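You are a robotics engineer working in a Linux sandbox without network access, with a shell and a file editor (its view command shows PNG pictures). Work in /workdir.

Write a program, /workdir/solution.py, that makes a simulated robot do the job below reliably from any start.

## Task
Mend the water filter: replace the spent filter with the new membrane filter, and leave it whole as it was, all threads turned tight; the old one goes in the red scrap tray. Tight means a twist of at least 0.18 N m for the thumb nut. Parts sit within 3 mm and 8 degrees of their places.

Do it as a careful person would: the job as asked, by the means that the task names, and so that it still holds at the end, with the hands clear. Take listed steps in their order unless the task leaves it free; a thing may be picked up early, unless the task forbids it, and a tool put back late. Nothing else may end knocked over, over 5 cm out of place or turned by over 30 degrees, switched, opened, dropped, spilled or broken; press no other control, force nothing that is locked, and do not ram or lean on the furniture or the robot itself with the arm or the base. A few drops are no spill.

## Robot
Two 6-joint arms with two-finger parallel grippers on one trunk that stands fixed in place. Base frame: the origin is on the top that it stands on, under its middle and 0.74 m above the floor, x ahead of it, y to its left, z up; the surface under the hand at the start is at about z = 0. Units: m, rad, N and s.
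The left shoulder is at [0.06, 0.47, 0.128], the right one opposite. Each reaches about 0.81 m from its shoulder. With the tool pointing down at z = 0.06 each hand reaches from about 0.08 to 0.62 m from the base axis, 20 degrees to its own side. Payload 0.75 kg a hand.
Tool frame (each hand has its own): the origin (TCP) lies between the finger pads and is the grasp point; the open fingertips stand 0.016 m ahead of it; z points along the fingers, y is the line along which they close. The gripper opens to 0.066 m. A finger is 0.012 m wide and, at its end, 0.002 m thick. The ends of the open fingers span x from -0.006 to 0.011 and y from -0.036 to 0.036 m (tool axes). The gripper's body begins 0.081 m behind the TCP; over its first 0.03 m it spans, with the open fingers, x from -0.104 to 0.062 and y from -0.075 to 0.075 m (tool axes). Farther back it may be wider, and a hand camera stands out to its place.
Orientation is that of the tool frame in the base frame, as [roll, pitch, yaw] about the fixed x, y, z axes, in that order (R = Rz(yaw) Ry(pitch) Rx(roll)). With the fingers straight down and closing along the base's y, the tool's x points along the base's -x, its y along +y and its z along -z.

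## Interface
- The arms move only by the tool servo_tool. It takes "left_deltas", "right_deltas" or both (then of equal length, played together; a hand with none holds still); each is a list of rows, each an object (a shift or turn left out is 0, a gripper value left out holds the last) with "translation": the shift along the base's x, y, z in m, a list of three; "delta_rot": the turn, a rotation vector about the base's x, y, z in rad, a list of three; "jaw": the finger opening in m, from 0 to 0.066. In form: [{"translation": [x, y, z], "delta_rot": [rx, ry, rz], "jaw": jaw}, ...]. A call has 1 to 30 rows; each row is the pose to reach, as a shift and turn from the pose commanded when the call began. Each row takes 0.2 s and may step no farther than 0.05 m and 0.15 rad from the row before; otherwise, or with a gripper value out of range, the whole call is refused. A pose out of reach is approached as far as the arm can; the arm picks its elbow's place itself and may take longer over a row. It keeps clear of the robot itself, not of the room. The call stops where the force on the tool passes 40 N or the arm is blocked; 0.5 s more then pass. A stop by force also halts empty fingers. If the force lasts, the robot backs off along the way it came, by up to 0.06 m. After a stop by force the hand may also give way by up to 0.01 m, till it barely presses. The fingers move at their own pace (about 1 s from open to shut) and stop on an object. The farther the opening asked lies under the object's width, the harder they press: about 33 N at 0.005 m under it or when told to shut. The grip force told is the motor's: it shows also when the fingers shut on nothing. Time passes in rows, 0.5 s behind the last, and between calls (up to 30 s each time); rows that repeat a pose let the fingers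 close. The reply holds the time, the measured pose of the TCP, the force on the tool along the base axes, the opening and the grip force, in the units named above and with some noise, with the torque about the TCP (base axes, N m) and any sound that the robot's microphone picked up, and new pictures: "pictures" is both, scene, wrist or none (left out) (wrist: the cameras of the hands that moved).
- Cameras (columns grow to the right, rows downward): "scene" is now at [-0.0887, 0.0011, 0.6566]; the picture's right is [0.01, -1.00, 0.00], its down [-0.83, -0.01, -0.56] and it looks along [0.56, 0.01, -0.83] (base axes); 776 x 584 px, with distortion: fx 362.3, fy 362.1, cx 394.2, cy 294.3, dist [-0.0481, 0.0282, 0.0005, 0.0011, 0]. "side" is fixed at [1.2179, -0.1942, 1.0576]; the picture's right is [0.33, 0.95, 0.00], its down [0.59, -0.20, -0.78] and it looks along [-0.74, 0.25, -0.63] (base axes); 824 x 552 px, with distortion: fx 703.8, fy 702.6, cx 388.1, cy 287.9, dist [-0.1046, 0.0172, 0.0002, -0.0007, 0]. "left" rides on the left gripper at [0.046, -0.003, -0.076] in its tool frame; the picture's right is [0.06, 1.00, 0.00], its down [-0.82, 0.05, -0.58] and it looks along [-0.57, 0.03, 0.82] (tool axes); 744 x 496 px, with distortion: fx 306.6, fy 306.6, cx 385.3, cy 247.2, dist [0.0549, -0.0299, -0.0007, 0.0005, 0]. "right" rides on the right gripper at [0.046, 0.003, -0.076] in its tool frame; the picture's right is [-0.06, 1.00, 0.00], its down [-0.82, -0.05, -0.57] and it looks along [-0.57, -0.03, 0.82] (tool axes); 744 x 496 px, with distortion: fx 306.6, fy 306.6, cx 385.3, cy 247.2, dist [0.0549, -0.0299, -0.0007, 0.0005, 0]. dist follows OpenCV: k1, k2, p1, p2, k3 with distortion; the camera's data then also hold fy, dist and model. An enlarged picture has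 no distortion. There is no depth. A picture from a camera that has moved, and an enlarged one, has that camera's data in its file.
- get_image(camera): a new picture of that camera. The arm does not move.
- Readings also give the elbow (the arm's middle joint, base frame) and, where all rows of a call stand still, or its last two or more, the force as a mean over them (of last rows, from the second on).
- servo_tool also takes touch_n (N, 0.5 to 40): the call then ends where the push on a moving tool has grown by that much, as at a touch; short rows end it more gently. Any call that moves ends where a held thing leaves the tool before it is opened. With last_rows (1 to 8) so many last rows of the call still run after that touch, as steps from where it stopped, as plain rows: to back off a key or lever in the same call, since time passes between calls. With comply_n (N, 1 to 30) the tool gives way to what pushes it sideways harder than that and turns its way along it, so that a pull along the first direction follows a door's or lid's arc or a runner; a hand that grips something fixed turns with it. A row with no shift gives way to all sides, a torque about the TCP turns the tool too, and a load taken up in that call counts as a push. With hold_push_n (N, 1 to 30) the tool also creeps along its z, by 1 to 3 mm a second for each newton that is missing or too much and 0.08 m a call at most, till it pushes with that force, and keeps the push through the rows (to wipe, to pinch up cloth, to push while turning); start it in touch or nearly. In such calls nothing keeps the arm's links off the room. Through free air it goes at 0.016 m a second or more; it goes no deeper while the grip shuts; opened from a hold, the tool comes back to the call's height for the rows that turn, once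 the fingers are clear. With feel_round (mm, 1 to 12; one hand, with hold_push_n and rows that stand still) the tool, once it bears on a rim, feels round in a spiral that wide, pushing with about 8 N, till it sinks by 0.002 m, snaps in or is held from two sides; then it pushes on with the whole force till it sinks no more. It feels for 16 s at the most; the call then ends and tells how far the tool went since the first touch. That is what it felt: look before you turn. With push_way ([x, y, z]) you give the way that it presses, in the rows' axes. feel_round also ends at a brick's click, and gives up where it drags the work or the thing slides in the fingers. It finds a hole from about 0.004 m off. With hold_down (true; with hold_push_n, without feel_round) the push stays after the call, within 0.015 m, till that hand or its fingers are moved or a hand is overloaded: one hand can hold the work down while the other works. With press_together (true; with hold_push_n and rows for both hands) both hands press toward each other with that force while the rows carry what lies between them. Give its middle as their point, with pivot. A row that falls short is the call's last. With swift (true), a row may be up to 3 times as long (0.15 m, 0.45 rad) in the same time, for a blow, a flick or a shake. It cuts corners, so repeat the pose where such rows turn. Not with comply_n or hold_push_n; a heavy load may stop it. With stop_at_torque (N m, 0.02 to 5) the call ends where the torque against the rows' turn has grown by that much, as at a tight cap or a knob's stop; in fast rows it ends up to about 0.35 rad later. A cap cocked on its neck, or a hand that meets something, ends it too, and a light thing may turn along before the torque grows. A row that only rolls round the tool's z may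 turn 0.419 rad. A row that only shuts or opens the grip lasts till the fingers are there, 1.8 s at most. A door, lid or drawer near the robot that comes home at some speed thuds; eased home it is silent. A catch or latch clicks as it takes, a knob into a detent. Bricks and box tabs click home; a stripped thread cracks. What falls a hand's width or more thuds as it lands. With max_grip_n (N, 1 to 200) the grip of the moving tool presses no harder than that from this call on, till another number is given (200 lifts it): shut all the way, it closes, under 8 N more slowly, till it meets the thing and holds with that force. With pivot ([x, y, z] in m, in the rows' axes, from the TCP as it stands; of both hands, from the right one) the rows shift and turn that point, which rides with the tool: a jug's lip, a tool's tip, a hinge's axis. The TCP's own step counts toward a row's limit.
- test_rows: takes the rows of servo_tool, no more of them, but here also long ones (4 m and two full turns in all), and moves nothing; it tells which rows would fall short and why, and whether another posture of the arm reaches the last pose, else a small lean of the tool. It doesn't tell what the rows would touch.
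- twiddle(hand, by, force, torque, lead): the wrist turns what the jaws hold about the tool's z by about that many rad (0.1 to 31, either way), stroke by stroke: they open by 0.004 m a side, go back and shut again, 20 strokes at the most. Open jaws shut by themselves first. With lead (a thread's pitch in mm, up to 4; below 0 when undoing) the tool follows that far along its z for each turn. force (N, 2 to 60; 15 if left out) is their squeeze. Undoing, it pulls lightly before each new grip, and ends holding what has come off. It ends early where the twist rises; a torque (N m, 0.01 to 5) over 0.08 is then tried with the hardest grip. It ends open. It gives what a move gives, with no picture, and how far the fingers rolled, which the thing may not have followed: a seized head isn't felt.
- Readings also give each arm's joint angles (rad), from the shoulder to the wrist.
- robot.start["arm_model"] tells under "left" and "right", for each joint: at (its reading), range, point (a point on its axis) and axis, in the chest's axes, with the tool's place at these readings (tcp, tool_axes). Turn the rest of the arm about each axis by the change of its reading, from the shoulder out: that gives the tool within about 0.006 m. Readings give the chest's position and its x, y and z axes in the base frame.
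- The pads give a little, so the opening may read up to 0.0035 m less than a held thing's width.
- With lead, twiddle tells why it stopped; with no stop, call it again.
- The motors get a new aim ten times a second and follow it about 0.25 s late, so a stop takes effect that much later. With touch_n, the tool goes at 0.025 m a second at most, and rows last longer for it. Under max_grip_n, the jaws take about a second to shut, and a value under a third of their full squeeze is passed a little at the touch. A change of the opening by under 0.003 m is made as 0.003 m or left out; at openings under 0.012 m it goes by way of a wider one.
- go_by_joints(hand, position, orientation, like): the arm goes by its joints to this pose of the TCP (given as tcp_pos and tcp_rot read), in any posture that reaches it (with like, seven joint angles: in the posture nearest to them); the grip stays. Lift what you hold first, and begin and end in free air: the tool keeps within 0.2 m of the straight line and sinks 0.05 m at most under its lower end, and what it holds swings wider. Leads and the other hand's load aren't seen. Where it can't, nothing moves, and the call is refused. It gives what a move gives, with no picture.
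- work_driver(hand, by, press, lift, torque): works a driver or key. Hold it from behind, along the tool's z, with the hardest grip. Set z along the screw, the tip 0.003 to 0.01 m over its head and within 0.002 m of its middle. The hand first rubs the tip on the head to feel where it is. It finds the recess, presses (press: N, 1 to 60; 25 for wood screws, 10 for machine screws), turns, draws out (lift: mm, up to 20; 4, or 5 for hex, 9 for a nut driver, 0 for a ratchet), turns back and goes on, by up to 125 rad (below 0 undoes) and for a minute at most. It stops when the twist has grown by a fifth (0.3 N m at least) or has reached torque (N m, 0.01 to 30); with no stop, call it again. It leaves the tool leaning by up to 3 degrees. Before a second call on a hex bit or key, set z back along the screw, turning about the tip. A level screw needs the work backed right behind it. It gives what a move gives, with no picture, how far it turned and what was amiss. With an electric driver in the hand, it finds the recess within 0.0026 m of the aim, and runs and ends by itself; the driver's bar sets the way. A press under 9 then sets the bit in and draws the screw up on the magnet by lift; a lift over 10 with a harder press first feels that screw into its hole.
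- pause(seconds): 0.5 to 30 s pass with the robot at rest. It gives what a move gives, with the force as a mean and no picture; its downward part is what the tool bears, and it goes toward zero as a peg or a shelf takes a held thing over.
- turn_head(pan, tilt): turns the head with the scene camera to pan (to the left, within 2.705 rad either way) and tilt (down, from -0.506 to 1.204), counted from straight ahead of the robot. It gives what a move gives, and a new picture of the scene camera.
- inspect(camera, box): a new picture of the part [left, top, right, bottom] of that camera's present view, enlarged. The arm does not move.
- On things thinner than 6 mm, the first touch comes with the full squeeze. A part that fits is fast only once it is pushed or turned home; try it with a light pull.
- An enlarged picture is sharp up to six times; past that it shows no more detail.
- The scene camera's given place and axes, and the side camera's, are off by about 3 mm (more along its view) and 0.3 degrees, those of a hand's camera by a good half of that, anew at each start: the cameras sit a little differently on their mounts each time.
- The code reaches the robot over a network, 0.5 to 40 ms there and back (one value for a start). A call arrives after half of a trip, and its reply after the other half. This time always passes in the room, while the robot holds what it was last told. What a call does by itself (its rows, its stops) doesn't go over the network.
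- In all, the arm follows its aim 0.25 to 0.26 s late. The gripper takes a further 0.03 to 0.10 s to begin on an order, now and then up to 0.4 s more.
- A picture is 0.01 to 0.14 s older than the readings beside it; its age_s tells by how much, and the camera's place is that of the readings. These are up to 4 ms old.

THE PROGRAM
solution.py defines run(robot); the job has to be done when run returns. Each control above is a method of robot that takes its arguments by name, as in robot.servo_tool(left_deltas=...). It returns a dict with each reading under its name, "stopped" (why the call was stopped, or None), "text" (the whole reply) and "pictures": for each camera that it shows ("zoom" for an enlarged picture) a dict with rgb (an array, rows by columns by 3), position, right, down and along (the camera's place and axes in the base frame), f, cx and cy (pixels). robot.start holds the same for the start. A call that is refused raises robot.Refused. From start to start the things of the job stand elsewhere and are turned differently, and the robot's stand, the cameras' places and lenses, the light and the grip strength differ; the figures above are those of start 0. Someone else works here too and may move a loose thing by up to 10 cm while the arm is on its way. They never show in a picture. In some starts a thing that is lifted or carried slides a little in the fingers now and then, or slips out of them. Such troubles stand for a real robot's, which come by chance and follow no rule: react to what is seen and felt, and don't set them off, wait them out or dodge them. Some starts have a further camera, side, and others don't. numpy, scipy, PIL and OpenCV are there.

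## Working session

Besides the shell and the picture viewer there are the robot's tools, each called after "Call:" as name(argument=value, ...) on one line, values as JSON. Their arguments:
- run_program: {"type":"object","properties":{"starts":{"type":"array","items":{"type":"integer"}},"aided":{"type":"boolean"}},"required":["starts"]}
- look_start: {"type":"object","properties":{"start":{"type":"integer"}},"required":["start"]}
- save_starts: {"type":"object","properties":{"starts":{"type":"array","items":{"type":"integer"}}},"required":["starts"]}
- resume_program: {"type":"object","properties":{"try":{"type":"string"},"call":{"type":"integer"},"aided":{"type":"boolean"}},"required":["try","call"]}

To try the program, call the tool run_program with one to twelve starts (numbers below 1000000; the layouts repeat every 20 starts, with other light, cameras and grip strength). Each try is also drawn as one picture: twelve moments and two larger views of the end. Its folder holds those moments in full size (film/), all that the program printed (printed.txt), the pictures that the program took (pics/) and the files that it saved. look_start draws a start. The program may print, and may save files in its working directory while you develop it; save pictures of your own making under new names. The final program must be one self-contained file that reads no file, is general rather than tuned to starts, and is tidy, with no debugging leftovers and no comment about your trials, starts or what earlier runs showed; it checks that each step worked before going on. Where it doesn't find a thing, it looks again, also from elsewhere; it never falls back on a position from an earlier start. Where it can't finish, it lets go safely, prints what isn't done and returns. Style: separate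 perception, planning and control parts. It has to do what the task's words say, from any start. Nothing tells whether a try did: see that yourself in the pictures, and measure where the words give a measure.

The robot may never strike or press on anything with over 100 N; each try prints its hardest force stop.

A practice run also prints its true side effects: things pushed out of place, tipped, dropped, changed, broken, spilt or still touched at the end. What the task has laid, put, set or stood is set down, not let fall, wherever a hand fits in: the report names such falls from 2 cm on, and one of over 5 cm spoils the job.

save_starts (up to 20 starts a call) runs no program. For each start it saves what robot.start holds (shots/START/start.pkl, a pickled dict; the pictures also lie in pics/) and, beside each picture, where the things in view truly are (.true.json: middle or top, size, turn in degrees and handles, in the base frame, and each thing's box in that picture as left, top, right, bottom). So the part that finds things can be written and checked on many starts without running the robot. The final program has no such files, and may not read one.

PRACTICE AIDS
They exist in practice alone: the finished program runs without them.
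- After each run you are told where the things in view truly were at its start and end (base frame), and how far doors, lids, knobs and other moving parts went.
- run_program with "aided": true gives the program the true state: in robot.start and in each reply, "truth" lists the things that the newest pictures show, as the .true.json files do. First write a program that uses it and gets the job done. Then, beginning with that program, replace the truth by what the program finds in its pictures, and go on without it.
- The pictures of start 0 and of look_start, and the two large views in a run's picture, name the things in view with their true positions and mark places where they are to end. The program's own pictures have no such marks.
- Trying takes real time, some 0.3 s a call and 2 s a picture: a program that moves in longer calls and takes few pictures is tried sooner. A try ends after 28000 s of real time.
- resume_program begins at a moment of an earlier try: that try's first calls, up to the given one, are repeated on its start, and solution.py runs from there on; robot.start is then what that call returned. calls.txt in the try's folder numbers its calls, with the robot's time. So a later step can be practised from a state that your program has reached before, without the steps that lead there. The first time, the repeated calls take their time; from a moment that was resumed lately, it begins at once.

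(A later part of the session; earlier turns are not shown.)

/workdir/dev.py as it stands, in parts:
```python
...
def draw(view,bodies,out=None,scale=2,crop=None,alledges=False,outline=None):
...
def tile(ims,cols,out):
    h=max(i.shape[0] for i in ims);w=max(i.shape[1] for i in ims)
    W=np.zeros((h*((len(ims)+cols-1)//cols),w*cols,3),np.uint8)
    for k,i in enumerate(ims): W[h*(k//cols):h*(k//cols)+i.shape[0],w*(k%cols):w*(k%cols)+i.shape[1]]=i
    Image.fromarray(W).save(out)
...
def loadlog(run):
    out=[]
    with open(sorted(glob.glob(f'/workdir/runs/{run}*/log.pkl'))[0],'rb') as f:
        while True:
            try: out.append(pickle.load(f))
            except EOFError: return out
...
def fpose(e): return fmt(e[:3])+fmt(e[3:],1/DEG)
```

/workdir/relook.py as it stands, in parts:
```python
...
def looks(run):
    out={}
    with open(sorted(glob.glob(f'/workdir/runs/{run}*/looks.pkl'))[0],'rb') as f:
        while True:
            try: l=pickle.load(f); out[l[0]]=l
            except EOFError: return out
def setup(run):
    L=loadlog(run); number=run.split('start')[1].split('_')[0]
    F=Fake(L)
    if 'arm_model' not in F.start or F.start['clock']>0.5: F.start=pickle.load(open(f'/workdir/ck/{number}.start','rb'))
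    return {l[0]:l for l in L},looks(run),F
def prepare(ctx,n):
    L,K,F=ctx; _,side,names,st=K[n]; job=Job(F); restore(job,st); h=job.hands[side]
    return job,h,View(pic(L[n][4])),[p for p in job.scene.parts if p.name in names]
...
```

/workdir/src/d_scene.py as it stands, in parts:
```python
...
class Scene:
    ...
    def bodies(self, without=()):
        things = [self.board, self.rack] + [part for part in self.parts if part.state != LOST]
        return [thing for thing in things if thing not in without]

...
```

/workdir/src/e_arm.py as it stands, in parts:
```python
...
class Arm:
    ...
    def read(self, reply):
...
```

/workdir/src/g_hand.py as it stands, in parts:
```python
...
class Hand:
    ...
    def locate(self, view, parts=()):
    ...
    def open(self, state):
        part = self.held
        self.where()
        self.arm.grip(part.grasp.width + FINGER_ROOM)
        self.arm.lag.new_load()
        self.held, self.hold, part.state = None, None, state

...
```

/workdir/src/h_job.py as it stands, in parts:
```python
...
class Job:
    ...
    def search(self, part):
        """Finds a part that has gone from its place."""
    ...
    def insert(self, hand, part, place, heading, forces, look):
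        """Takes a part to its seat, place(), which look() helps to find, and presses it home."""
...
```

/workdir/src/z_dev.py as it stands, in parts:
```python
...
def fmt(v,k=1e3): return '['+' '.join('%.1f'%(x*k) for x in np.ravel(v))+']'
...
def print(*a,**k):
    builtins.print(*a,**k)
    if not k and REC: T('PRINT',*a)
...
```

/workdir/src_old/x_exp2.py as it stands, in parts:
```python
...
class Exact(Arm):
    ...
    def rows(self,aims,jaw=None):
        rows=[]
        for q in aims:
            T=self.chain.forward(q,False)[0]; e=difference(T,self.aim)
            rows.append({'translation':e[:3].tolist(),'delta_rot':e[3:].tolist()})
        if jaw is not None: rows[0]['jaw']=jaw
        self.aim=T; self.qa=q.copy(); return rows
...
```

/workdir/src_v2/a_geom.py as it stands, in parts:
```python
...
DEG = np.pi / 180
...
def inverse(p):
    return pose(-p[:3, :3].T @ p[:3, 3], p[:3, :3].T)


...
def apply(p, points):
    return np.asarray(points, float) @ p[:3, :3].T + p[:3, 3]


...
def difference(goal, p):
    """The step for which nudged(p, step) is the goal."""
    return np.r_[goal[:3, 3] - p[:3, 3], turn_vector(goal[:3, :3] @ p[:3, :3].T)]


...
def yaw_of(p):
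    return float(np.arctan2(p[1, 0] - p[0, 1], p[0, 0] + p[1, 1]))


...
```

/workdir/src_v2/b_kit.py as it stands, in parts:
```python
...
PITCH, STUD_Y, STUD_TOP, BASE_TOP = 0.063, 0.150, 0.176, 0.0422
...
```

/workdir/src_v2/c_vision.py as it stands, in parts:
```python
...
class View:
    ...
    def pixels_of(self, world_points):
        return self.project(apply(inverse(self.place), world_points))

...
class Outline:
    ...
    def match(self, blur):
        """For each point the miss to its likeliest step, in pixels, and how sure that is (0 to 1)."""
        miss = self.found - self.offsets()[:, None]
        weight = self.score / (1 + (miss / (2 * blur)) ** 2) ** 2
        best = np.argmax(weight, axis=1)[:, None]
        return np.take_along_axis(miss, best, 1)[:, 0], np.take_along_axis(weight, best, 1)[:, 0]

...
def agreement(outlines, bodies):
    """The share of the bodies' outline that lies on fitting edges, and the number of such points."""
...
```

```bash
cd /workdir && for d in runs/011_* runs/009_*; do awk -v d=$d '/=====/{s=$4} /MISSED/{c[s]++} END{printf "%s ",d; for(k in c) printf "step%s:%d ",k,c[k]; print ""}' $d/trace.txt; done; sed -n '1,75p' src/b_kit.py | grep -v '^$' | tail -62; grep -n "def bar_solids" -A14 src/b_kit.py; grep -n "def stud_solids" -A5 src/b_kit.py; grep -n "class Groping" -A32 src/f_plan.py
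```

```text
runs/011_start40 step8:7 step13:5 
runs/011_start41 
runs/011_start42 step8:2 
runs/011_start43 step8:1 
runs/011_start44 
runs/011_start45 step8:1 
runs/011_start46 step8:2 
runs/011_start47 
runs/011_start48 step8:2 step9:1 
runs/011_start49 step8:1 
runs/011_start50 step8:2 
runs/011_start57 step8:2 
runs/009_start20 step8:1 
runs/009_start21 
runs/009_start22 
runs/009_start23 step8:1 
runs/009_start24 step8:1 
runs/009_start25 
runs/009_start26 
runs/009_start27 
runs/009_start28 
runs/009_start31 
runs/009_start36 
runs/009_start37 
# ======================================================================================
# The kit and the fingers: what they look like. The rack's frame has its y along the row
# of filters and z = 0 on the table; a part's frame is at the middle of its underside
# ======================================================================================
# name: redness, blueness, their spreads, least and greatest brightness (see colour_features)
MATERIALS = {
    "unknown": (0.0, 0.0, 9.0, 9.0, 0.0, 9.0),
    "hidden": (0.0, 0.0, 9.0, 9.0, 0.0, 9.0),
    "table": (0.04, -0.10, 0.09, 0.14, 4.7, 5.6),
    "mat": (-0.23, 0.25, 0.12, 0.12, 4.0, 5.25),
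    "base": (-0.10, 0.05, 0.08, 0.08, 4.1, 5.2),
    "steel": (0.0, 0.03, 0.09, 0.09, 4.2, 5.6),
    "screw": (0.0, 0.0, 0.10, 0.11, 3.8, 5.6),
    "black": (0.0, 0.02, 0.14, 0.14, 2.5, 4.3),
    "white": (0.0, -0.01, 0.07, 0.08, 5.1, 5.6),
    "seal": (-0.6, 0.5, 0.35, 0.25, 4.5, 5.5),
    "blue": (-0.6, 0.5, 0.35, 0.25, 4.4, 5.5),
    "green": (-0.75, -0.45, 0.35, 0.2, 4.1, 5.3),
    "brown": (0.45, -0.55, 0.18, 0.3, 3.9, 5.2),
    "stained": (0.09, -0.07, 0.09, 0.10, 4.4, 5.5),
    "yellow": (0.13, -0.95, 0.12, 0.42, 4.7, 5.6),
    "cork": (0.35, -0.45, 0.16, 0.22, 4.3, 5.4),
    "red": (1.05, -0.05, 0.35, 0.18, 4.3, 5.5),
}
MATERIAL = {name: number for number, name in enumerate(MATERIALS)}
MATERIAL_TABLE = np.array(list(MATERIALS.values()), np.float32)
SPENT, FRESH = "brown", "yellow"
FITTED_COLOURS = ("white", "blue", SPENT, "green")
MAT_SIZE, MAT_TOP = np.array([0.3058, 0.6756]), 0.009
RING_Y, RING_RADIUS, RING_TOP = -0.2602, 0.030, 0.0227
PITCH, STUD_Y, STUD_TOP, BASE_TOP = 0.063, 0.150, 0.176, 0.0422
FOOT_Z, FILTER_RADIUS, FILTER_SHOULDER, FILTER_HEIGHT, NIPPLE_RADIUS = 0.023, 0.024, 0.125, 0.149, 0.008
LABEL_HEIGHTS, LABEL_HALF_ANGLE = (0.040, 0.100), 79 * DEG
BAR_Z, BAR_SIZE = 0.1482, (0.0371, 0.3355, 0.009)
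NUT_Z, NUT_RADIUS, NUT_HEIGHT, THREAD_Z, THREAD_LEAD = 0.1572, 0.0147, 0.017, 0.165, 0.00125
LINK_Z, PIPE_Z, PIPE_RADIUS = 0.158, 0.0256, 0.0075
TRAY_SIZE, TRAY_FLOOR = (0.1996, 0.104, 0.035), 0.004
SLOT_YS = PITCH * np.array([1.5, 0.5, -0.5, -1.5])
def board_solids():
    return [block(*MAT_SIZE + 0.08, -0.01, 0, "table", traced=False),
            block(*MAT_SIZE + 0.004, 0, MAT_TOP - 0.0002, "table", traced=False),
            block(*MAT_SIZE, MAT_TOP - 0.0002, MAT_TOP, "mat"),
            Round([(RING_RADIUS, MAT_TOP), (RING_RADIUS, RING_TOP)], "cork", pose((0, RING_Y, 0)))]
def rack_solids():
    solids = [block(0.0913, 0.3438, MAT_TOP, 0.0112, "steel"),
              block(0.083, 0.335, 0.0112, BASE_TOP, "base", traced=False)]
    return solids + [Round([(0.007, BASE_TOP), (0.007, BAR_Z)], "steel", pose((0, y, 0))) for y in (-STUD_Y, STUD_Y)]
def stud_solids():
    length = STUD_TOP - BAR_Z
    return [Round([(0.004, 0), (0.004, length - MM), (0.003, length)], "screw")]
def filter_solids(colour):
    radius, top, nipple = FILTER_RADIUS, FILTER_SHOULDER, NIPPLE_RADIUS
    return [Round([(radius - 0.0042, 0), (radius, 0.0042), (radius, BASE_TOP - FOOT_Z), (radius, top - 0.0042),
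                   (radius - 0.0042, top)], colour, label=LABEL_HEIGHTS),
            Round([(nipple, top), (nipple, FILTER_HEIGHT - 0.0027), (nipple - 0.0015, FILTER_HEIGHT)],
                  "stained" if colour == SPENT else "white")]
def bar_solids():
    top = BAR_SIZE[2]
    holes = [(y, 0.0092) for y in SLOT_YS] + [(-STUD_Y, 0.0052), (STUD_Y, 0.0052)]
    return [block(*BAR_SIZE[:2], 0, top, "steel")] + [
        Round([(radius, top), (radius, top + 0.0001)], "unknown", pose((0, y, 0))) for y, radius in holes]
69:def bar_solids():
70-    top = BAR_SIZE[2]
71-    holes = [(y, 0.0092) for y in SLOT_YS] + [(-STUD_Y, 0.0052), (STUD_Y, 0.0052)]
72-    return [block(*BAR_SIZE[:2], 0, top, "steel")] + [
73-        Round([(radius, top), (radius, top + 0.0001)], "unknown", pose((0, y, 0))) for y, radius in holes]
74-
75-
76-def nut_solids():
77-    return [Round([(0.0070, 0), (0.0070, 0.003)], "black", traced=False),
78-            Round([(0.0135, 0.003), (NUT_RADIUS, 0.0055), (NUT_RADIUS, 0.0160), (0.0139, NUT_HEIGHT)], "black")]
79-
80-
81-def link_solids():
82-    solids = [Round([(PIPE_RADIUS, -PITCH / 2), (PIPE_RADIUS, PITCH / 2)], "white",
83-                    pose((0, 0, PIPE_Z), turn(EX * np.pi / 2)))]
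56:def stud_solids():
57-    length = STUD_TOP - BAR_Z
58-    return [Round([(0.004, 0), (0.004, length - MM), (0.003, length)], "screw")]
59-
60-
61-def filter_solids(colour):
43:class Groping:
44-    """Where to feel next for a seat that is not quite where it is seen; each miss rules some places out.
45-    A place is a shift along x and y, and the shift that a turn gives to the part's openings."""
46-
47-    def __init__(self, entry):
48-        self.entry = entry
49-        spread = np.outer(np.linspace(0.3, 1.5, 400), [1, 1, 0.6 * (entry.span > 0)]) * MM
50-        self.places = np.random.default_rng(0).normal(size=spread.shape) * spread
51-        self.odds = np.ones(len(spread))
52-        self.scale = np.array([1, 1, entry.span])
53-
54-    def enters(self, tried):
55-        x, y, spin = np.moveaxis(np.abs(tried[..., None, :] - self.places), -1, 0)
56-        return 1 / (1 + (np.hypot(x + spin, y) / self.entry.play) ** 4)
57-
58-    def next_step(self):
59-        x, y, spin = self.places[np.argmax(self.enters(self.places) @ self.odds)]
60-        return np.array([x, y, 0, 0, 0, spin / (self.entry.span or 1)])
61-
62-    def missed(self, step):
63-        self.odds *= 1 - 0.8 * self.enters(step[[0, 1, 5]] * self.scale)
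64-
65-
66-class Planner:
67-    def __init__(self, scene, arm):
68-        self.scene, self.arm = scene, arm
69-        self.rack_points = scene.rack.skin()
70-        self.gripper = Body("gripper", gripper_solids())
71-        self.gripper_points = self.gripper.skin(0.02)
72-
73-    def load(self, opening, part=None, hold=None):
74-        """What moves with the tool, as bodies in the tool's frame."""
75-        bodies = [Body("hand", gripper_solids() + finger_bulk(opening))]
```

```bash
cd /workdir && cat > t46.py <<'EOF'
import sys,time,re
exec(open('relook.py').read().split("if __name__")[0])
for run in sorted(glob.glob('runs/011_*')):
    run=run[5:]
    txt=open(f'runs/{run}/trace.txt').read()
    if '===== 8' not in txt: continue
    part=txt.split('===== 8')[1].split('===== 9')[0].split('\n')
    K=looks(run); L=None
    print(run)
    last=None
    for i,l in enumerate(part):
        m=re.match(r'#(\d+) t\d+ r look',l)
        if m and 'push' in part[i-1]:
            n=int(m[1]); nxt=min(k for k in K if k>n); st=K[nxt][3]; st0=K[n][3]
            pushes=[]; j=i-1
            while 'push' in part[j]: pushes.insert(0,re.search(r'moved (\[[^\]]*\])',part[j])[1]); j-=1
            bar0=st0['parts']['clamp bar'][0]; sl=st0['parts']['left stud'][0]; sr=st0['parts']['right stud'][0]
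            ends=[apply(bar0,(0,s*STUD_Y,0))-np.r_[p[:2,3],STUD_TOP] for s,p in((1,sl),(-1,sr))]
            hold=re.search(r'hold \[[^\]]*\]\[([^\]]*)\]',l)[1].split()[1]
            print('  ',n,'L',fmt(ends[0]),'R',fmt(ends[1]),'swing',hold,re.search(r'z[\d.]+ tilt [\d./]+',l)[0],pushes,'MISS' if 'MISSED' in part[i+1] else 'ok')
            if 'MISSED' not in part[i+1]: break
EOF
python3 t46.py
```

```text
011_start40
   369 L [-0.6 -1.0 -16.6] R [-0.7 -0.9 -8.6] swing -6.6 z164.0 tilt 4.9/5 ['[0.3 0.1 -6.5]', '[0.1 -0.2 -9.1]'] MISS
   376 L [-0.0 -0.8 -6.1] R [-0.7 -0.7 -2.6] swing -9.3 z172.2 tilt 1.9/2 ['[-0.2 -0.4 -9.1]'] MISS
   390 L [-1.8 -1.1 -10.8] R [-1.5 -1.1 -6.2] swing -13.7 z168.0 tilt 3.6/3 ['[-0.4 0.1 -3.8]', '[-0.1 0.4 -8.3]'] MISS
   442 L [0.5 -0.8 -11.3] R [-0.7 -0.7 -4.5] swing -4.8 z168.2 tilt 3.3/3 ['[0.3 0.4 -5.5]', '[-0.1 0.0 -5.1]'] MISS
   451 L [-0.2 -0.9 -10.9] R [-0.5 -0.8 -5.3] swing -9.8 z168.1 tilt 3.4/3 ['[-0.4 0.3 -3.6]', '[0.0 0.0 0.0]', '[0.4 -0.6 -7.7]'] MISS
   478 L [-0.3 -0.8 -6.7] R [-0.7 -0.8 -1.6] swing -8.5 z172.3 tilt 2.9/3 ['[-0.4 0.1 -7.0]'] MISS
   489 L [0.3 -0.2 -8.0] R [0.6 -0.1 -3.1] swing -8.4 z170.4 tilt 0.7/1 ['[0.1 0.3 -2.9]', '[0.0 -0.0 -6.0]'] ok
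011_start41
   370 L [-0.4 0.3 -8.7] R [0.2 0.4 -3.2] swing -0.6 z169.8 tilt 0.7/1 ['[0.3 1.0 -9.4]'] ok
011_start42
   373 L [0.1 0.6 -14.6] R [0.2 0.7 -6.4] swing -5.4 z165.8 tilt 3.9/4 ['[0.4 0.2 -6.2]', '[-0.1 0.8 -7.3]'] MISS
   382 L [0.1 0.4 -6.5] R [-0.2 0.4 -2.8] swing -5.3 z171.2 tilt 1.4/2 ['[0.8 1.0 -8.6]'] MISS
   392 L [0.3 -0.1 -6.9] R [-0.9 -0.1 -3.0] swing -3.6 z171.5 tilt 1.0/1 ['[0.6 0.8 -8.6]'] ok
011_start43
   377 L [-0.1 -1.0 -8.9] R [-0.8 -1.0 -4.5] swing -3.7 z169.5 tilt 2.8/3 ['[-0.2 -0.0 -4.7]', '[0.1 0.1 -5.1]'] MISS
   385 L [-0.5 -0.5 -8.4] R [-0.1 -0.4 -4.3] swing -4.5 z169.8 tilt 0.8/1 ['[0.2 0.4 -9.3]'] ok
011_start45
   367 L [0.8 -0.2 -7.2] R [-0.2 -0.2 -2.0] swing -1.0 z171.9 tilt 1.1/2 ['[-0.1 0.5 -4.0]', '[0.6 0.5 -4.7]'] ok
011_start46
   354 L [0.2 0.1 -10.5] R [0.4 0.2 -4.3] swing -4.4 z168.8 tilt 3.1/3 ['[0.4 0.7 -3.9]', '[0.5 -0.1 -6.1]'] MISS
   363 L [-1.0 -0.3 -11.9] R [-0.6 -0.2 -5.1] swing -8.8 z168.2 tilt 3.3/3 ['[0.5 0.6 -5.7]', '[-0.1 -0.2 -7.4]'] MISS
   377 L [0.2 1.7 -11.5] R [-0.2 1.8 -4.5] swing -9.3 z168.2 tilt 1.3/1 ['[0.1 0.5 -4.2]', '[0.8 1.4 -6.6]'] ok
011_start47
   359 L [-0.3 -1.2 -8.7] R [-0.9 -1.1 -2.3] swing -0.3 z170.3 tilt 1.0/1 ['[0.1 0.0 -9.6]'] ok
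011_start48
   385 L [-0.3 -1.8 -16.6] R [-1.1 -1.6 -6.2] swing -7.0 z164.7 tilt 4.7/5 ['[-0.1 0.1 -6.8]', '[-0.0 -0.5 -8.0]'] MISS
   392 L [-0.4 0.5 -5.9] R [-0.6 0.5 -2.8] swing -8.1 z171.7 tilt 1.0/1 ['[0.0 0.8 -7.8]'] ok
011_start49
   368 L [0.2 -0.2 -7.1] R [-0.4 -0.1 -1.5] swing -0.1 z171.4 tilt 1.1/1 ['[0.6 0.4 -7.9]'] MISS
   381 L [-0.5 0.5 -7.8] R [-0.2 0.5 -2.5] swing -0.2 z171.0 tilt 0.9/1 ['[0.8 0.9 -9.2]'] ok
011_start50
   376 L [-0.3 -0.4 -10.3] R [0.6 -0.3 -3.5] swing 1.4 z168.8 tilt 3.0/3 ['[0.7 -0.3 -6.0]', '[-0.1 0.3 -5.3]'] MISS
   384 L [1.3 -0.4 -19.6] R [-0.1 -0.1 -7.2] swing 1.7 z163.0 tilt 2.5/3 ['[1.2 -0.3 -8.8]', '[0.3 0.6 -9.6]'] ok
011_start57
   374 L [0.2 -0.2 -9.6] R [1.2 -0.1 -3.4] swing -0.0 z169.9 tilt 2.0/2 ['[0.4 0.5 -7.4]', '[0.2 0.2 -4.0]'] MISS
   382 L [-0.6 -0.5 -12.2] R [-0.7 -0.4 -4.1] swing 0.0 z168.0 tilt 1.4/2 ['[0.3 -0.4 -5.4]', '[-0.2 0.4 -7.4]'] ok
```

```bash
cd /workdir && cat > t47.py <<'EOF'
import sys,time,re
exec(open('relook.py').read().split("if __name__")[0])
for run in sorted(glob.glob('runs/011_*')):
    run=run[5:]
    txt=open(f'runs/{run}/trace.txt').read()
    if '===== 8' not in txt: continue
    part=txt.split('===== 8')[1].split('===== 9')[0].split('\n')
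    K=looks(run); L={l[0]:l for l in loadlog(run)}
    if run.endswith('40'): print([t for t in L[360][4]['truth'] if 'rack' in t['name'] or 'bar' in t['name'] or 'frame' in t['name']])
    print(run)
    for i,l in enumerate(part):
        m=re.match(r'#(\d+) t\d+ r look',l)
        if m and 'push' in part[i-1]:
            n=int(m[1]); st0=K[n][3]; nxt=min(k for k in K if k>n)
            tr={t['name']:t for t in L[n][4]['truth']}
            rk=[t for k,t in tr.items() if 'rack' in k or 'frame' in k or 'base' in k][0]
            b=tr['clamp bar']; bd=tr['blue kit board']
            off=np.r_[st0['board'][:2,3]-bd['centre'][:2]]
            sl=st0['parts']['left stud'][0]; sr=st0['parts']['right stud'][0]
            print('  ',n,'true bar-rack',fmt((np.array(b['centre'])-rk['centre'])[:2]),'rack err',fmt(st0['rack'][:2,3]-off-rk['centre'][:2]),'studs in rack',fmt(apply(inverse(st0['rack']),sl[:3,3])[:2]),fmt(apply(inverse(st0['rack']),sr[:3,3])[:2]),'yaw %.2f'%(yaw_of(st0['rack'])/DEG),'MISS' if 'MISSED' in part[i+1] else 'ok')
            if 'MISSED' not in part[i+1]: break
EOF
python3 t47.py
```

```text
[{'name': 'clamp bar', 'centre': [0.32, -0.005, 0.188], 'size': [0.336, 0.038, 0.009], 'yaw': -90.0, 'tilt': 0, 'foot_top_z': [0.184, 0.193]}, {'name': 'filter rack', 'centre': [0.318, -0.005, 0.093], 'size': [0.344, 0.092, 0.167], 'yaw': -90.0, 'tilt': 0, 'foot_top_z': [0.009, 0.176]}]
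011_start40
   369 true bar-rack [2.0 0.0] rack err [2.1 1.1] studs in rack [-0.0 150.0] [0.0 -150.0] yaw -0.11 MISS
   376 true bar-rack [3.0 -1.0] rack err [1.8 0.7] studs in rack [-0.0 150.0] [0.0 -150.0] yaw -0.02 MISS
   390 true bar-rack [-1.0 -1.0] rack err [0.2 0.6] studs in rack [-0.0 150.0] [0.0 -150.0] yaw 0.46 MISS
   442 true bar-rack [2.0 1.0] rack err [2.1 0.8] studs in rack [-0.0 150.0] [0.0 -150.0] yaw -0.05 MISS
   451 true bar-rack [2.0 1.0] rack err [2.1 0.9] studs in rack [-0.0 150.0] [0.0 -150.0] yaw -0.03 MISS
   478 true bar-rack [1.0 0.0] rack err [1.4 0.6] studs in rack [-0.0 150.0] [-0.0 -150.0] yaw 0.09 MISS
   489 true bar-rack [1.0 1.0] rack err [0.8 0.5] studs in rack [-0.0 150.0] [0.0 -150.0] yaw 0.35 ok
011_start41
   370 true bar-rack [0.0 -1.0] rack err [-0.0 -0.4] studs in rack [-0.0 150.0] [-0.0 -150.0] yaw -0.19 ok
011_start42
   373 true bar-rack [2.0 0.0] rack err [2.1 -0.1] studs in rack [0.0 150.0] [0.0 -150.0] yaw 0.59 MISS
   382 true bar-rack [1.0 0.0] rack err [0.4 0.2] studs in rack [0.0 150.0] [-0.0 -150.0] yaw 1.37 MISS
   392 true bar-rack [1.0 -1.0] rack err [0.2 0.5] studs in rack [0.0 150.0] [0.0 -150.0] yaw 1.42 ok
011_start43
   377 true bar-rack [2.0 -1.0] rack err [1.6 -0.4] studs in rack [-0.0 150.0] [-0.0 -150.0] yaw -0.29 MISS
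   385 true bar-rack [0.0 -1.0] rack err [-0.2 -0.5] studs in rack [-0.0 150.0] [-0.0 -150.0] yaw 0.35 ok
011_start45
   367 true bar-rack [1.0 -1.0] rack err [0.7 -0.8] studs in rack [0.0 150.0] [0.0 -150.0] yaw 0.81 ok
011_start46
   354 true bar-rack [2.0 1.0] rack err [1.3 1.0] studs in rack [-0.0 150.0] [-0.0 -150.0] yaw -0.46 MISS
   363 true bar-rack [1.0 0.0] rack err [1.2 0.9] studs in rack [-0.0 150.0] [-0.0 -150.0] yaw -0.45 MISS
   377 true bar-rack [-1.0 1.0] rack err [-0.8 0.9] studs in rack [-0.0 150.0] [-0.0 -150.0] yaw 0.15 ok
011_start47
   359 true bar-rack [1.0 0.0] rack err [1.9 0.7] studs in rack [0.0 150.0] [0.0 -150.0] yaw 0.65 ok
011_start48
   385 true bar-rack [1.0 0.0] rack err [1.1 1.4] studs in rack [-0.0 150.0] [-0.0 -150.0] yaw -0.02 MISS
   392 true bar-rack [1.0 2.0] rack err [0.7 1.0] studs in rack [-0.0 150.0] [0.0 -150.0] yaw -0.05 ok
011_start49
   368 true bar-rack [0.0 0.0] rack err [0.4 0.5] studs in rack [0.0 150.0] [-0.0 -150.0] yaw -0.09 MISS
   381 true bar-rack [0.0 1.0] rack err [0.0 0.6] studs in rack [0.0 150.0] [-0.0 -150.0] yaw -0.02 ok
011_start50
   376 true bar-rack [2.0 -1.0] rack err [0.0 -0.3] studs in rack [-0.0 150.0] [-0.0 -150.0] yaw 0.36 MISS
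   384 true bar-rack [1.0 -1.0] rack err [-0.7 -0.4] studs in rack [-0.0 150.0] [-0.0 -150.0] yaw 0.37 ok
011_start57
   374 true bar-rack [2.0 -1.0] rack err [0.6 -0.6] studs in rack [-0.0 150.0] [0.0 -150.0] yaw 0.33 MISS
   382 true bar-rack [0.0 -1.0] rack err [0.3 -0.1] studs in rack [-0.0 150.0] [0.0 -150.0] yaw 0.36 ok
```

```bash
cd /workdir && export OMP_NUM_THREADS=1; cat > t48.py <<'EOF'
import sys,time,re
exec(open('relook.py').read().split("if __name__")[0])
ims=[]
for a in sys.argv[1:]:
    run,n=a.split(':'); ctx=setup(run); n=int(n)
    job,h,view,parts=prepare(ctx,n); S=job.scene; r0=S.rack.place; pre=h.arm.pose
    ok=h.locate(view,parts)
    print(a,ok,'hand',fpose(difference(h.arm.pose,pre)),'rack',fpose(difference(S.rack.place,r0)),[(b.name,round(agreement(h.outlines,[b])[0],2),agreement(h.outlines,[b])[1]) for b in S.bodies() if agreement(h.outlines,[b])[1]])
    im=np.array(draw(view,S.bodies()+[h.fingers],scale=3))
    c=(view.pixels_of(apply(S.rack.place,(0,STUD_Y,0.15)))*3).astype(int)
    x0=max(c[0]-370,0); y0=max(c[1]-400,0)
    ims.append(Image.fromarray(im[y0:y0+800,x0:x0+740]))
tile(ims,2,'/workdir/v/relook.png')
EOF
python3 t48.py 011_start40:360 011_start42:$(grep -A40 "===== 8" runs/011_start42/trace.txt | grep "l look" | sed -n 2p | cut -d' ' -f1 | tr -d '#'); grep -n "def draw" -A16 dev.py
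```

```text
011_start40:360 True hand [0.0 -0.0 0.0][-0.0 -0.0 0.0] rack [-0.0 0.1 0.0][0.0 0.0 0.0] [('board', 1.0, 291), ('rack', 0.44, 31), ('scrap tray', 0.92, 149), ('clamp bar', 0.95, 189), ('white filter', 0.39, 13), ('spent filter', 0.64, 63), ('left stud', 0.57, 8), ('left pipe link', 0.97, 85), ('right pipe link', 0.67, 24)]
011_start42:362 True hand [0.0 -0.0 -0.0][-0.0 -0.0 -0.0] rack [-0.2 0.0 0.0][0.0 0.0 0.1] [('board', 0.7, 203), ('rack', 0.36, 25), ('scrap tray', 0.7, 93), ('clamp bar', 0.84, 170), ('white filter', 0.29, 9), ('spent filter', 0.18, 19), ('left stud', 0.6, 6), ('left pipe link', 0.99, 104), ('right pipe link', 0.3, 8)]
21:def draw(view,bodies,out=None,scale=2,crop=None,alledges=False,outline=None):
22-    im=view.rgb.astype(np.uint8)
23-    x0,y0,x1,y1=crop or (0,0,*view.size)
24-    im=cv2.resize(im[y0:y1,x0:x1],None,fx=scale,fy=scale,interpolation=cv2.INTER_CUBIC)
25-    def dot(p,c,r=1):
26-        q=((np.array(p)-(x0,y0)+0.5)*scale-0.5)
27-        if np.all(np.abs(q)<1e4): cv2.circle(im,tuple(int(round(v*16)) for v in q),int(r*16),c,-1,cv2.LINE_AA,4)
28-    if alledges:
29-        for b in bodies:
30-            eye=apply(inverse(b.place),view.place[:3,3])
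31-            for s in b.solids:
32-                P=apply(inverse(view.place)@b.place,s.edges(eye)[0][::alledges])
33-                P=P[P[:,2]>0.4*norm(P)]
34-                if not len(P): continue
35-                dep,_,_=cast(view,bodies,unit(P))
36-                for p in view.project(P[dep>norm(P)-0.0006]): dot(p,(255,0,255),0.6)
37-    else:Traceback (most recent call last):
  File "/workdir/t48.py", line 13, in <module>
    tile(ims,2,'/workdir/v/relook.png')
    ~~~~^^^^^^^^^^^^^^^^^^^^^^^^^^^^^^^
  File "<string>", line 46, in tile
  File "<string>", line 46, in <genexpr>
AttributeError: 'Image' object has no attribute 'shape'. Did you mean: 'save'?
```

```bash
cd /workdir && export OMP_NUM_THREADS=1; sed -i 's/ims.append(Image.fromarray(im\[y0:y0+800,x0:x0+740\]))/ims.append(im[y0:y0+800,x0:x0+740])/' t48.py; python3 t48.py 011_start40:360 011_start42:362 >/dev/null
```

```text
(no output)
```

View /workdir/v/relook.png

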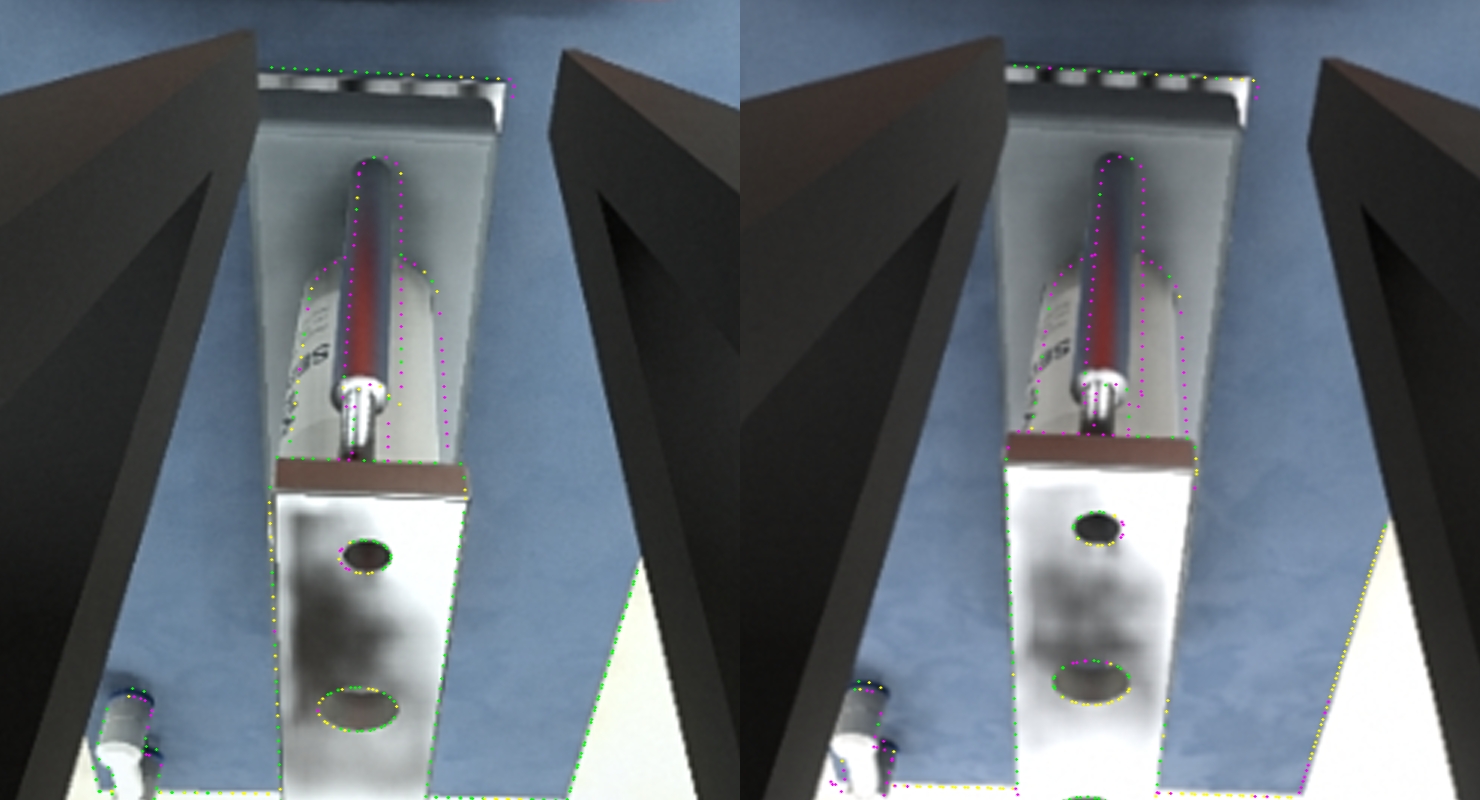

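```bash
cd /workdir && export OMP_NUM_THREADS=1; cat > t49.py <<'EOF'
import sys,time,re
exec(open('relook.py').read().split("if __name__")[0])
for run in sys.argv[1:]:
    K=looks(run); L={l[0]:l for l in loadlog(run)}
    steps={int(m[1]):int(m[2]) for m in re.finditer(r'#(\d+) t\d+ ===== (\d+)',open(f'runs/{run}/trace.txt').read())}
    ks=sorted(K); rows={}
    for n,nxt in zip(ks,ks[1:]):
        tr={t['name']:t for t in L[n][4].get('truth') or []}
        if 'filter rack' not in tr or 'blue kit board' not in tr: continue
        st=K[nxt][3]; off=st['board'][:2,3]-tr['blue kit board']['centre'][:2]
        step=steps[max(k for k in steps if k<=n)]
        e=(st['rack'][:2,3]-off-tr['filter rack']['centre'][:2])*1e3
        rows.setdefault(step,[]).append((e,np.array(tr['filter rack']['centre'][:2])*1e3))
    print(run)
    for s,r in rows.items():
        t=np.array([a[1] for a in r]); 
        print('  ',s,'x:',' '.join('%.0f'%a[0][0] for a in r),'| y:',' '.join('%.0f'%a[0][1] for a in r),'| moved',(t[-1]-t[0]).round(0))
EOF
python3 t49.py 011_start40 011_start42 011_start43 | sed 's/-0/0/g'; grep -n "^def block" -A12 src/a_geom.py; grep -n "^class" src/a_geom.py
```

```text
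011_start40
   0 x: 0 0 0 | y: 0 0 0 | moved [0. 0.]
   1 x: 0 0 0 0 0 0 | y: 0 0 1 1 1 1 | moved [0. 0.]
   2 x: 0 0 0 0 0 0 | y: 1 1 0 0 0 0 | moved [0. 0.]
   3 x: 0 0 0 0 0 0 0 0 0 0 0 0 0 | y: 0 0 0 0 0 0 0 0 0 0 0 0 0 | moved [-1.  0.]
   4 x: 0 0 0 0 0 0 0 1 0 1 | y: 0 0 0 0 -1 0 0 0 0 0 | moved [-1.  0.]
   5 x: 0 0 0 1 2 2 | y: 0 0 0 0 0 0 | moved [0. 0.]
   6 x: 1 1 1 0 0 0 | y: 0 0 1 0 0 0 | moved [0. 0.]
   7 x: 0 0 0 0 0 0 0 0 0 0 0 0 | y: 0 1 0 1 1 1 1 1 1 1 1 1 | moved [0. 0.]
   8 x: 2 3 2 2 2 2 2 2 2 2 2 2 0 0 2 2 2 2 3 2 2 2 2 2 2 2 2 2 2 2 2 1 1 1 1 1 0 0 | y: 1 1 1 1 1 1 1 1 1 1 1 1 1 0 0 0 0 0 0 1 1 1 1 1 1 1 1 1 1 1 1 1 1 1 0 0 0 0 | moved [0. 0.]
   9 x: 0 0 0 0 0 | y: 0 0 0 0 0 | moved [0. 0.]
   10 x: 0 0 1 1 1 1 1 1 1 1 1 | y: 0 0 0 0 0 0 0 0 0 0 0 | moved [0. 0.]
   11 x: 1 1 1 0 0 0 0 0 | y: 0 0 0 0 0 0 0 0 | moved [0. 0.]
   12 x: 0 0 0 1 1 1 1 0 0 0 0 0 0 0 -1 0 0 1 1 0 | y: 0 0 0 0 0 0 -1 -1 -1 -1 -1 -1 0 -1 0 -1 -1 -1 -1 -1 | moved [0. 1.]
   13 x: 0 0 0 0 0 0 0 0 0 0 0 0 0 0 | y: -1 -1 -1 -1 -1 -1 -1 -1 -1 0 0 0 0 0 | moved [ 0. -1.]
   14 x: 0 0 0 0 0 0 0 | y: 0 0 0 -1 -1 -1 -1 | moved [0. 0.]
011_start42
   0 x: 0 0 0 | y: 0 0 0 | moved [0. 0.]
   1 x: 0 0 0 0 0 0 | y: 1 1 1 1 1 1 | moved [0. 0.]
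   2 x: 0 0 -1 -1 -1 -1 | y: 1 1 1 1 1 1 | moved [0. 0.]
   3 x: 0 0 0 0 0 0 0 0 1 1 1 1 1 | y: 0 0 0 0 0 0 0 0 0 0 0 0 0 | moved [-1.  0.]
   4 x: 1 1 1 0 0 0 0 0 0 0 | y: 0 0 0 0 0 0 0 0 -1 0 | moved [ 1. -1.]
   5 x: 0 0 0 1 1 2 | y: 1 1 1 1 1 1 | moved [0. 0.]
   6 x: 1 1 0 0 0 0 | y: 1 0 1 1 0 0 | moved [0. 0.]
   7 x: 0 0 0 0 0 0 0 0 0 | y: 1 1 1 1 1 1 1 1 1 | moved [0. 0.]
   8 x: 2 3 3 3 2 2 2 2 2 0 0 0 0 0 0 0 | y: 1 1 0 0 0 0 0 0 0 0 0 0 1 1 0 0 | moved [0. 1.]
   9 x: 0 0 0 0 0 | y: 0 0 0 0 -1 | moved [0. 0.]
   10 x: 0 0 0 1 1 1 1 0 0 0 0 | y: 0 0 -1 -1 -1 -1 -1 -1 -1 0 0 | moved [1. 0.]
   11 x: 0 0 0 0 -1 -1 -1 0 | y: 0 0 0 0 0 0 0 0 | moved [0. 0.]
   12 x: 0 0 0 0 0 0 0 0 1 1 0 0 0 0 0 0 | y: 0 0 0 0 0 0 0 0 0 0 0 0 0 0 -1 -1 | moved [0. 0.]
   13 x: 0 0 0 -1 -1 -1 -1 -1 | y: -1 -1 -1 0 0 -1 0 0 | moved [ 0. -1.]
   14 x: -1 -1 -1 -1 -1 0 0 | y: 0 0 0 0 0 0 -1 | moved [0. 1.]
011_start43
   0 x: 0 0 0 0 0 0 | y: 0 0 0 0 0 0 | moved [0. 0.]
   1 x: 0 0 0 0 0 0 | y: 0 0 0 0 0 0 | moved [0. 0.]
   2 x: 0 0 0 0 0 0 | y: 0 0 0 0 0 0 | moved [0. 0.]
   3 x: 0 0 0 0 0 0 0 0 0 0 0 0 0 | y: 0 0 0 0 0 0 0 0 0 0 0 0 0 | moved [0. 0.]
   4 x: 0 0 0 1 1 1 0 0 0 0 | y: 0 0 0 0 0 0 0 0 0 0 | moved [-1.  0.]
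   5 x: 0 0 0 1 1 1 | y: 0 0 0 0 0 0 | moved [0. 0.]
   6 x: 0 0 0 0 0 0 | y: 0 0 0 0 0 0 | moved [0. 0.]
   7 x: 0 0 0 0 0 0 0 0 0 0 | y: 0 1 1 1 0 1 1 0 0 0 | moved [0. 0.]
   8 x: 0 1 2 2 2 2 2 2 2 0 0 0 0 | y: 0 0 0 0 0 0 0 0 0 0 0 0 0 | moved [0. 0.]
   9 x: 0 0 0 0 0 | y: 0 0 0 0 0 | moved [0. 0.]
   10 x: 0 0 0 1 1 1 1 1 1 1 1 | y: 0 0 0 0 0 0 0 0 1 1 1 | moved [0. 0.]
   11 x: 1 1 1 0 0 0 0 0 | y: 1 1 1 0 0 0 0 0 | moved [0. 0.]
   12 x: 0 0 0 0 0 0 0 0 0 0 0 -1 -1 0 1 1 | y: 0 0 0 0 0 0 0 0 0 0 0 0 0 0 0 0 | moved [0. 0.]
   13 x: 1 1 2 1 1 1 1 1 | y: 0 0 0 0 0 0 0 0 | moved [0. 0.]
   14 x: 1 0 0 1 1 1 0 | y: 0 0 0 0 0 0 0 | moved [1. 0.]
160:def block(size_x, size_y, low, high, material, at=(0, 0), traced=True):
161-    corners = [(at[0] + sx * size_x / 2, at[1] + sy * size_y / 2, z)
162-               for sx in (-1, 1) for sy in (-1, 1) for z in (low, high)]
163-    return Hull(corners, material, traced)
164-
165-
166-class Round:
167-    """A solid of revolution about the z axis of its frame, given by (radius, height) pairs.
168-    Between the two heights of 'label' it may have any colour."""
169-
170-    def __init__(self, profile, material, frame=None, traced=True, label=None):
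171-        self.profile = np.array(profile, float)
172-        self.material, self.label = material, label
115:class Hull:
166:class Round:
233:class Body:
```

```bash
cd /workdir && export OMP_NUM_THREADS=1; cat > t48.py <<'EOF'
import sys,time,re
exec(open('relook.py').read().split("if __name__")[0])
ims=[]
for a in sys.argv[2:]:
    run,n=a.split(':'); ctx=setup(run); n=int(n)
    job,h,view,parts=prepare(ctx,n); S=job.scene; r0=S.rack.place; pre=h.arm.pose
    ok=h.locate(view,parts)
    print(a,ok,'hand',fpose(difference(h.arm.pose,pre)),'rack',fpose(difference(S.rack.place,r0)),[(b.name,round(agreement(h.outlines,[b])[0],2),agreement(h.outlines,[b])[1]) for b in S.bodies() if agreement(h.outlines,[b])[1]])
    ims.append(np.array(draw(view,S.bodies()+[h.fingers],scale=int(sys.argv[1]))))
tile(ims,1 if int(sys.argv[1])>1 else 2,'/workdir/v/relook.png')
EOF
python3 t48.py 2 011_start40:346; sed -n 115,160p src/a_geom.py
```

```text
011_start40:346 True hand [0.2 -0.6 -0.5][-0.0 -0.0 0.1] rack [1.3 0.1 0.0][0.0 0.0 0.1] [('board', 1.0, 187), ('rack', 0.82, 85), ('scrap tray', 0.84, 56), ('clamp bar', 0.99, 386), ('spent filter', 1.0, 5), ('left pipe link', 0.9, 71)]
class Hull:
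    """The convex hull of some corners. Without 'traced' it only hides what is behind it."""

    label = None

    def __init__(self, corners, material, traced=True):
        self.corners = np.array(corners, float)
        self.material = material
        hull = ConvexHull(self.corners)
        self.faces = hull.simplices
        self.planes = np.unique(np.round(hull.equations, 8), axis=0)
        self.middle = (self.corners.min(0) + self.corners.max(0)) / 2
        self.radius = norm(self.corners - self.middle).max()
        creases = set()
        for face, others in enumerate(hull.neighbors if traced else []):
            for other in others:
                if hull.equations[face, :3] @ hull.equations[other, :3] < 0.999:
                    creases.add(tuple(sorted(set(hull.simplices[face]) & set(hull.simplices[other]))))
        self.creases = join_samples([line_samples(*self.corners[list(c)]) for c in sorted(creases)])

    def edges(self, eye):
        return self.creases

    def hit(self, eye, rays):
        slope = self.planes[:, :3] @ rays.T
        gap = -(self.planes[:, :3] @ eye + self.planes[:, 3])[:, None]
        reach = gap / np.where(np.abs(slope) < 1e-12, 1e-12, slope)
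        enter = np.where(slope < 0, reach, -np.inf).max(0)
        leave = np.where(slope >= 0, reach, np.inf).min(0)
        return np.where((enter < leave) & (enter > 0), enter, np.inf)

    def distance(self, points):
        return (points @ self.planes[:, :3].T + self.planes[:, 3]).max(-1)

    def skin(self, step=0.01):
        """Points on the surface, about a step apart."""
        points = []
        for a, b, c in self.corners[self.faces]:
            count = int(np.ceil(max(norm(a - b), norm(b - c), norm(c - a)) / step))
            u, v = grid(*[np.linspace(0, 1, count + 1)] * 2).T
            points.append((a + np.outer(u, b - a) + np.outer(v, c - a))[u + v < 1.001])
        points = np.vstack(points)
        return np.vstack([self.corners, points[np.unique(np.round(points / step), axis=0, return_index=True)[1]]])


def block(size_x, size_y, low, high, material, at=(0, 0), traced=True):
```

View /workdir/v/relook.png

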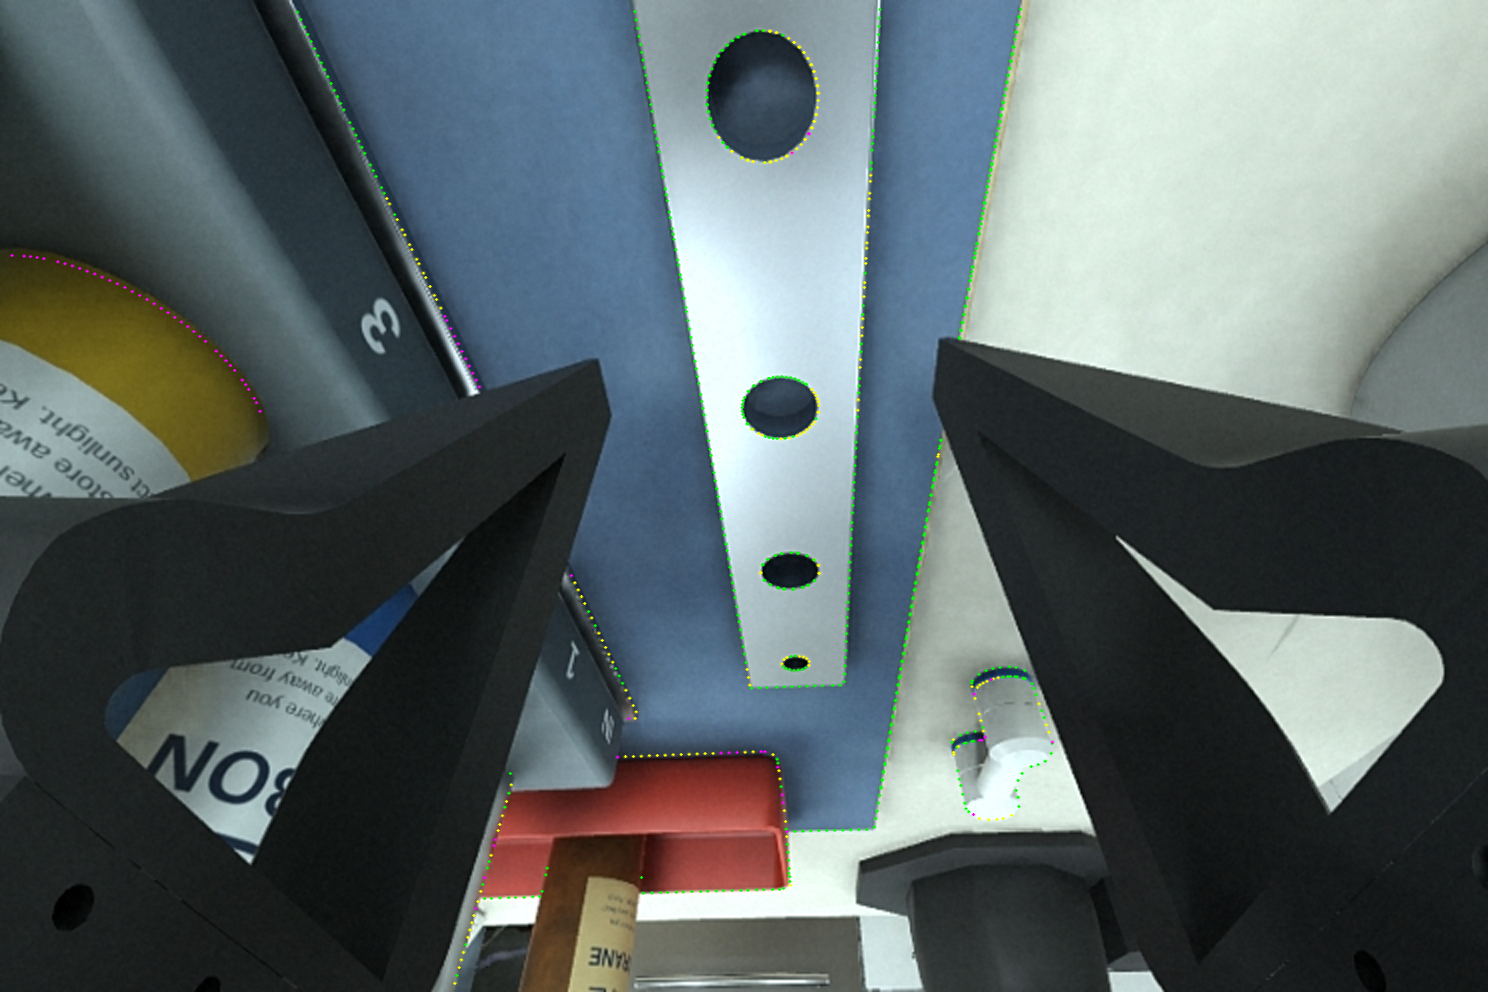

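```bash
cd /workdir && export OMP_NUM_THREADS=1; cp -r src src_v3; cat /tmp/ed1.py; cat > t50.py <<'EOF'
"""collect a compact set of looks"""
import sys,time,re
exec(open('relook.py').read().split("if __name__")[0])
out=[]
for run in sorted(glob.glob('runs/011_*')):
    run=run[5:]
    L,K,F=setup(run)
    steps={int(m[1]):int(m[2]) for m in re.finditer(r'#(\d+) t\d+ ===== (\d+)',open(f'runs/{run}/trace.txt').read())}
    ks=sorted(K); items=[]
    for n,nxt in zip(ks,ks[1:]):
        tr={t['name']:t for t in L[n][4].get('truth') or []}
        step=steps[max(k for k in steps if k<n or k==0)]
        items.append(dict(n=n,step=step,K=K[n],after=K[nxt][3],rep=L[n][4],truth=tr))
    F.start['pictures']={c:dict(p,rgb=p['rgb'][:,:]) for c,p in F.start['pictures'].items()}
    pickle.dump((F.start,items),open(f'/workdir/v/looks_{run}.pk','wb'))
    print(run,len(items))
EOF
python3 t50.py; df -h /workdir | tail -1
```

```text
import re
def sub(f,a,b,n=1):
    s=open(f).read(); assert s.count(a)>=1,(f,a); assert n!=1 or s.count(a)==1,(f,a,s.count(a)); open(f,'w').write(s.replace(a,b))
def between(f,a,b,new):
    s=open(f).read(); i=s.index(a); j=s.index(b,i) if b else len(s); open(f,'w').write(s[:i]+new+s[j:])
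011_start40 174
011_start41 131
011_start42 137
011_start43 138
011_start44 81
011_start45 135
011_start46 137
011_start47 138
011_start48 140
011_start49 134
011_start50 136
011_start57 136
/dev/vda        252G  7.4G   74G  10% /
```

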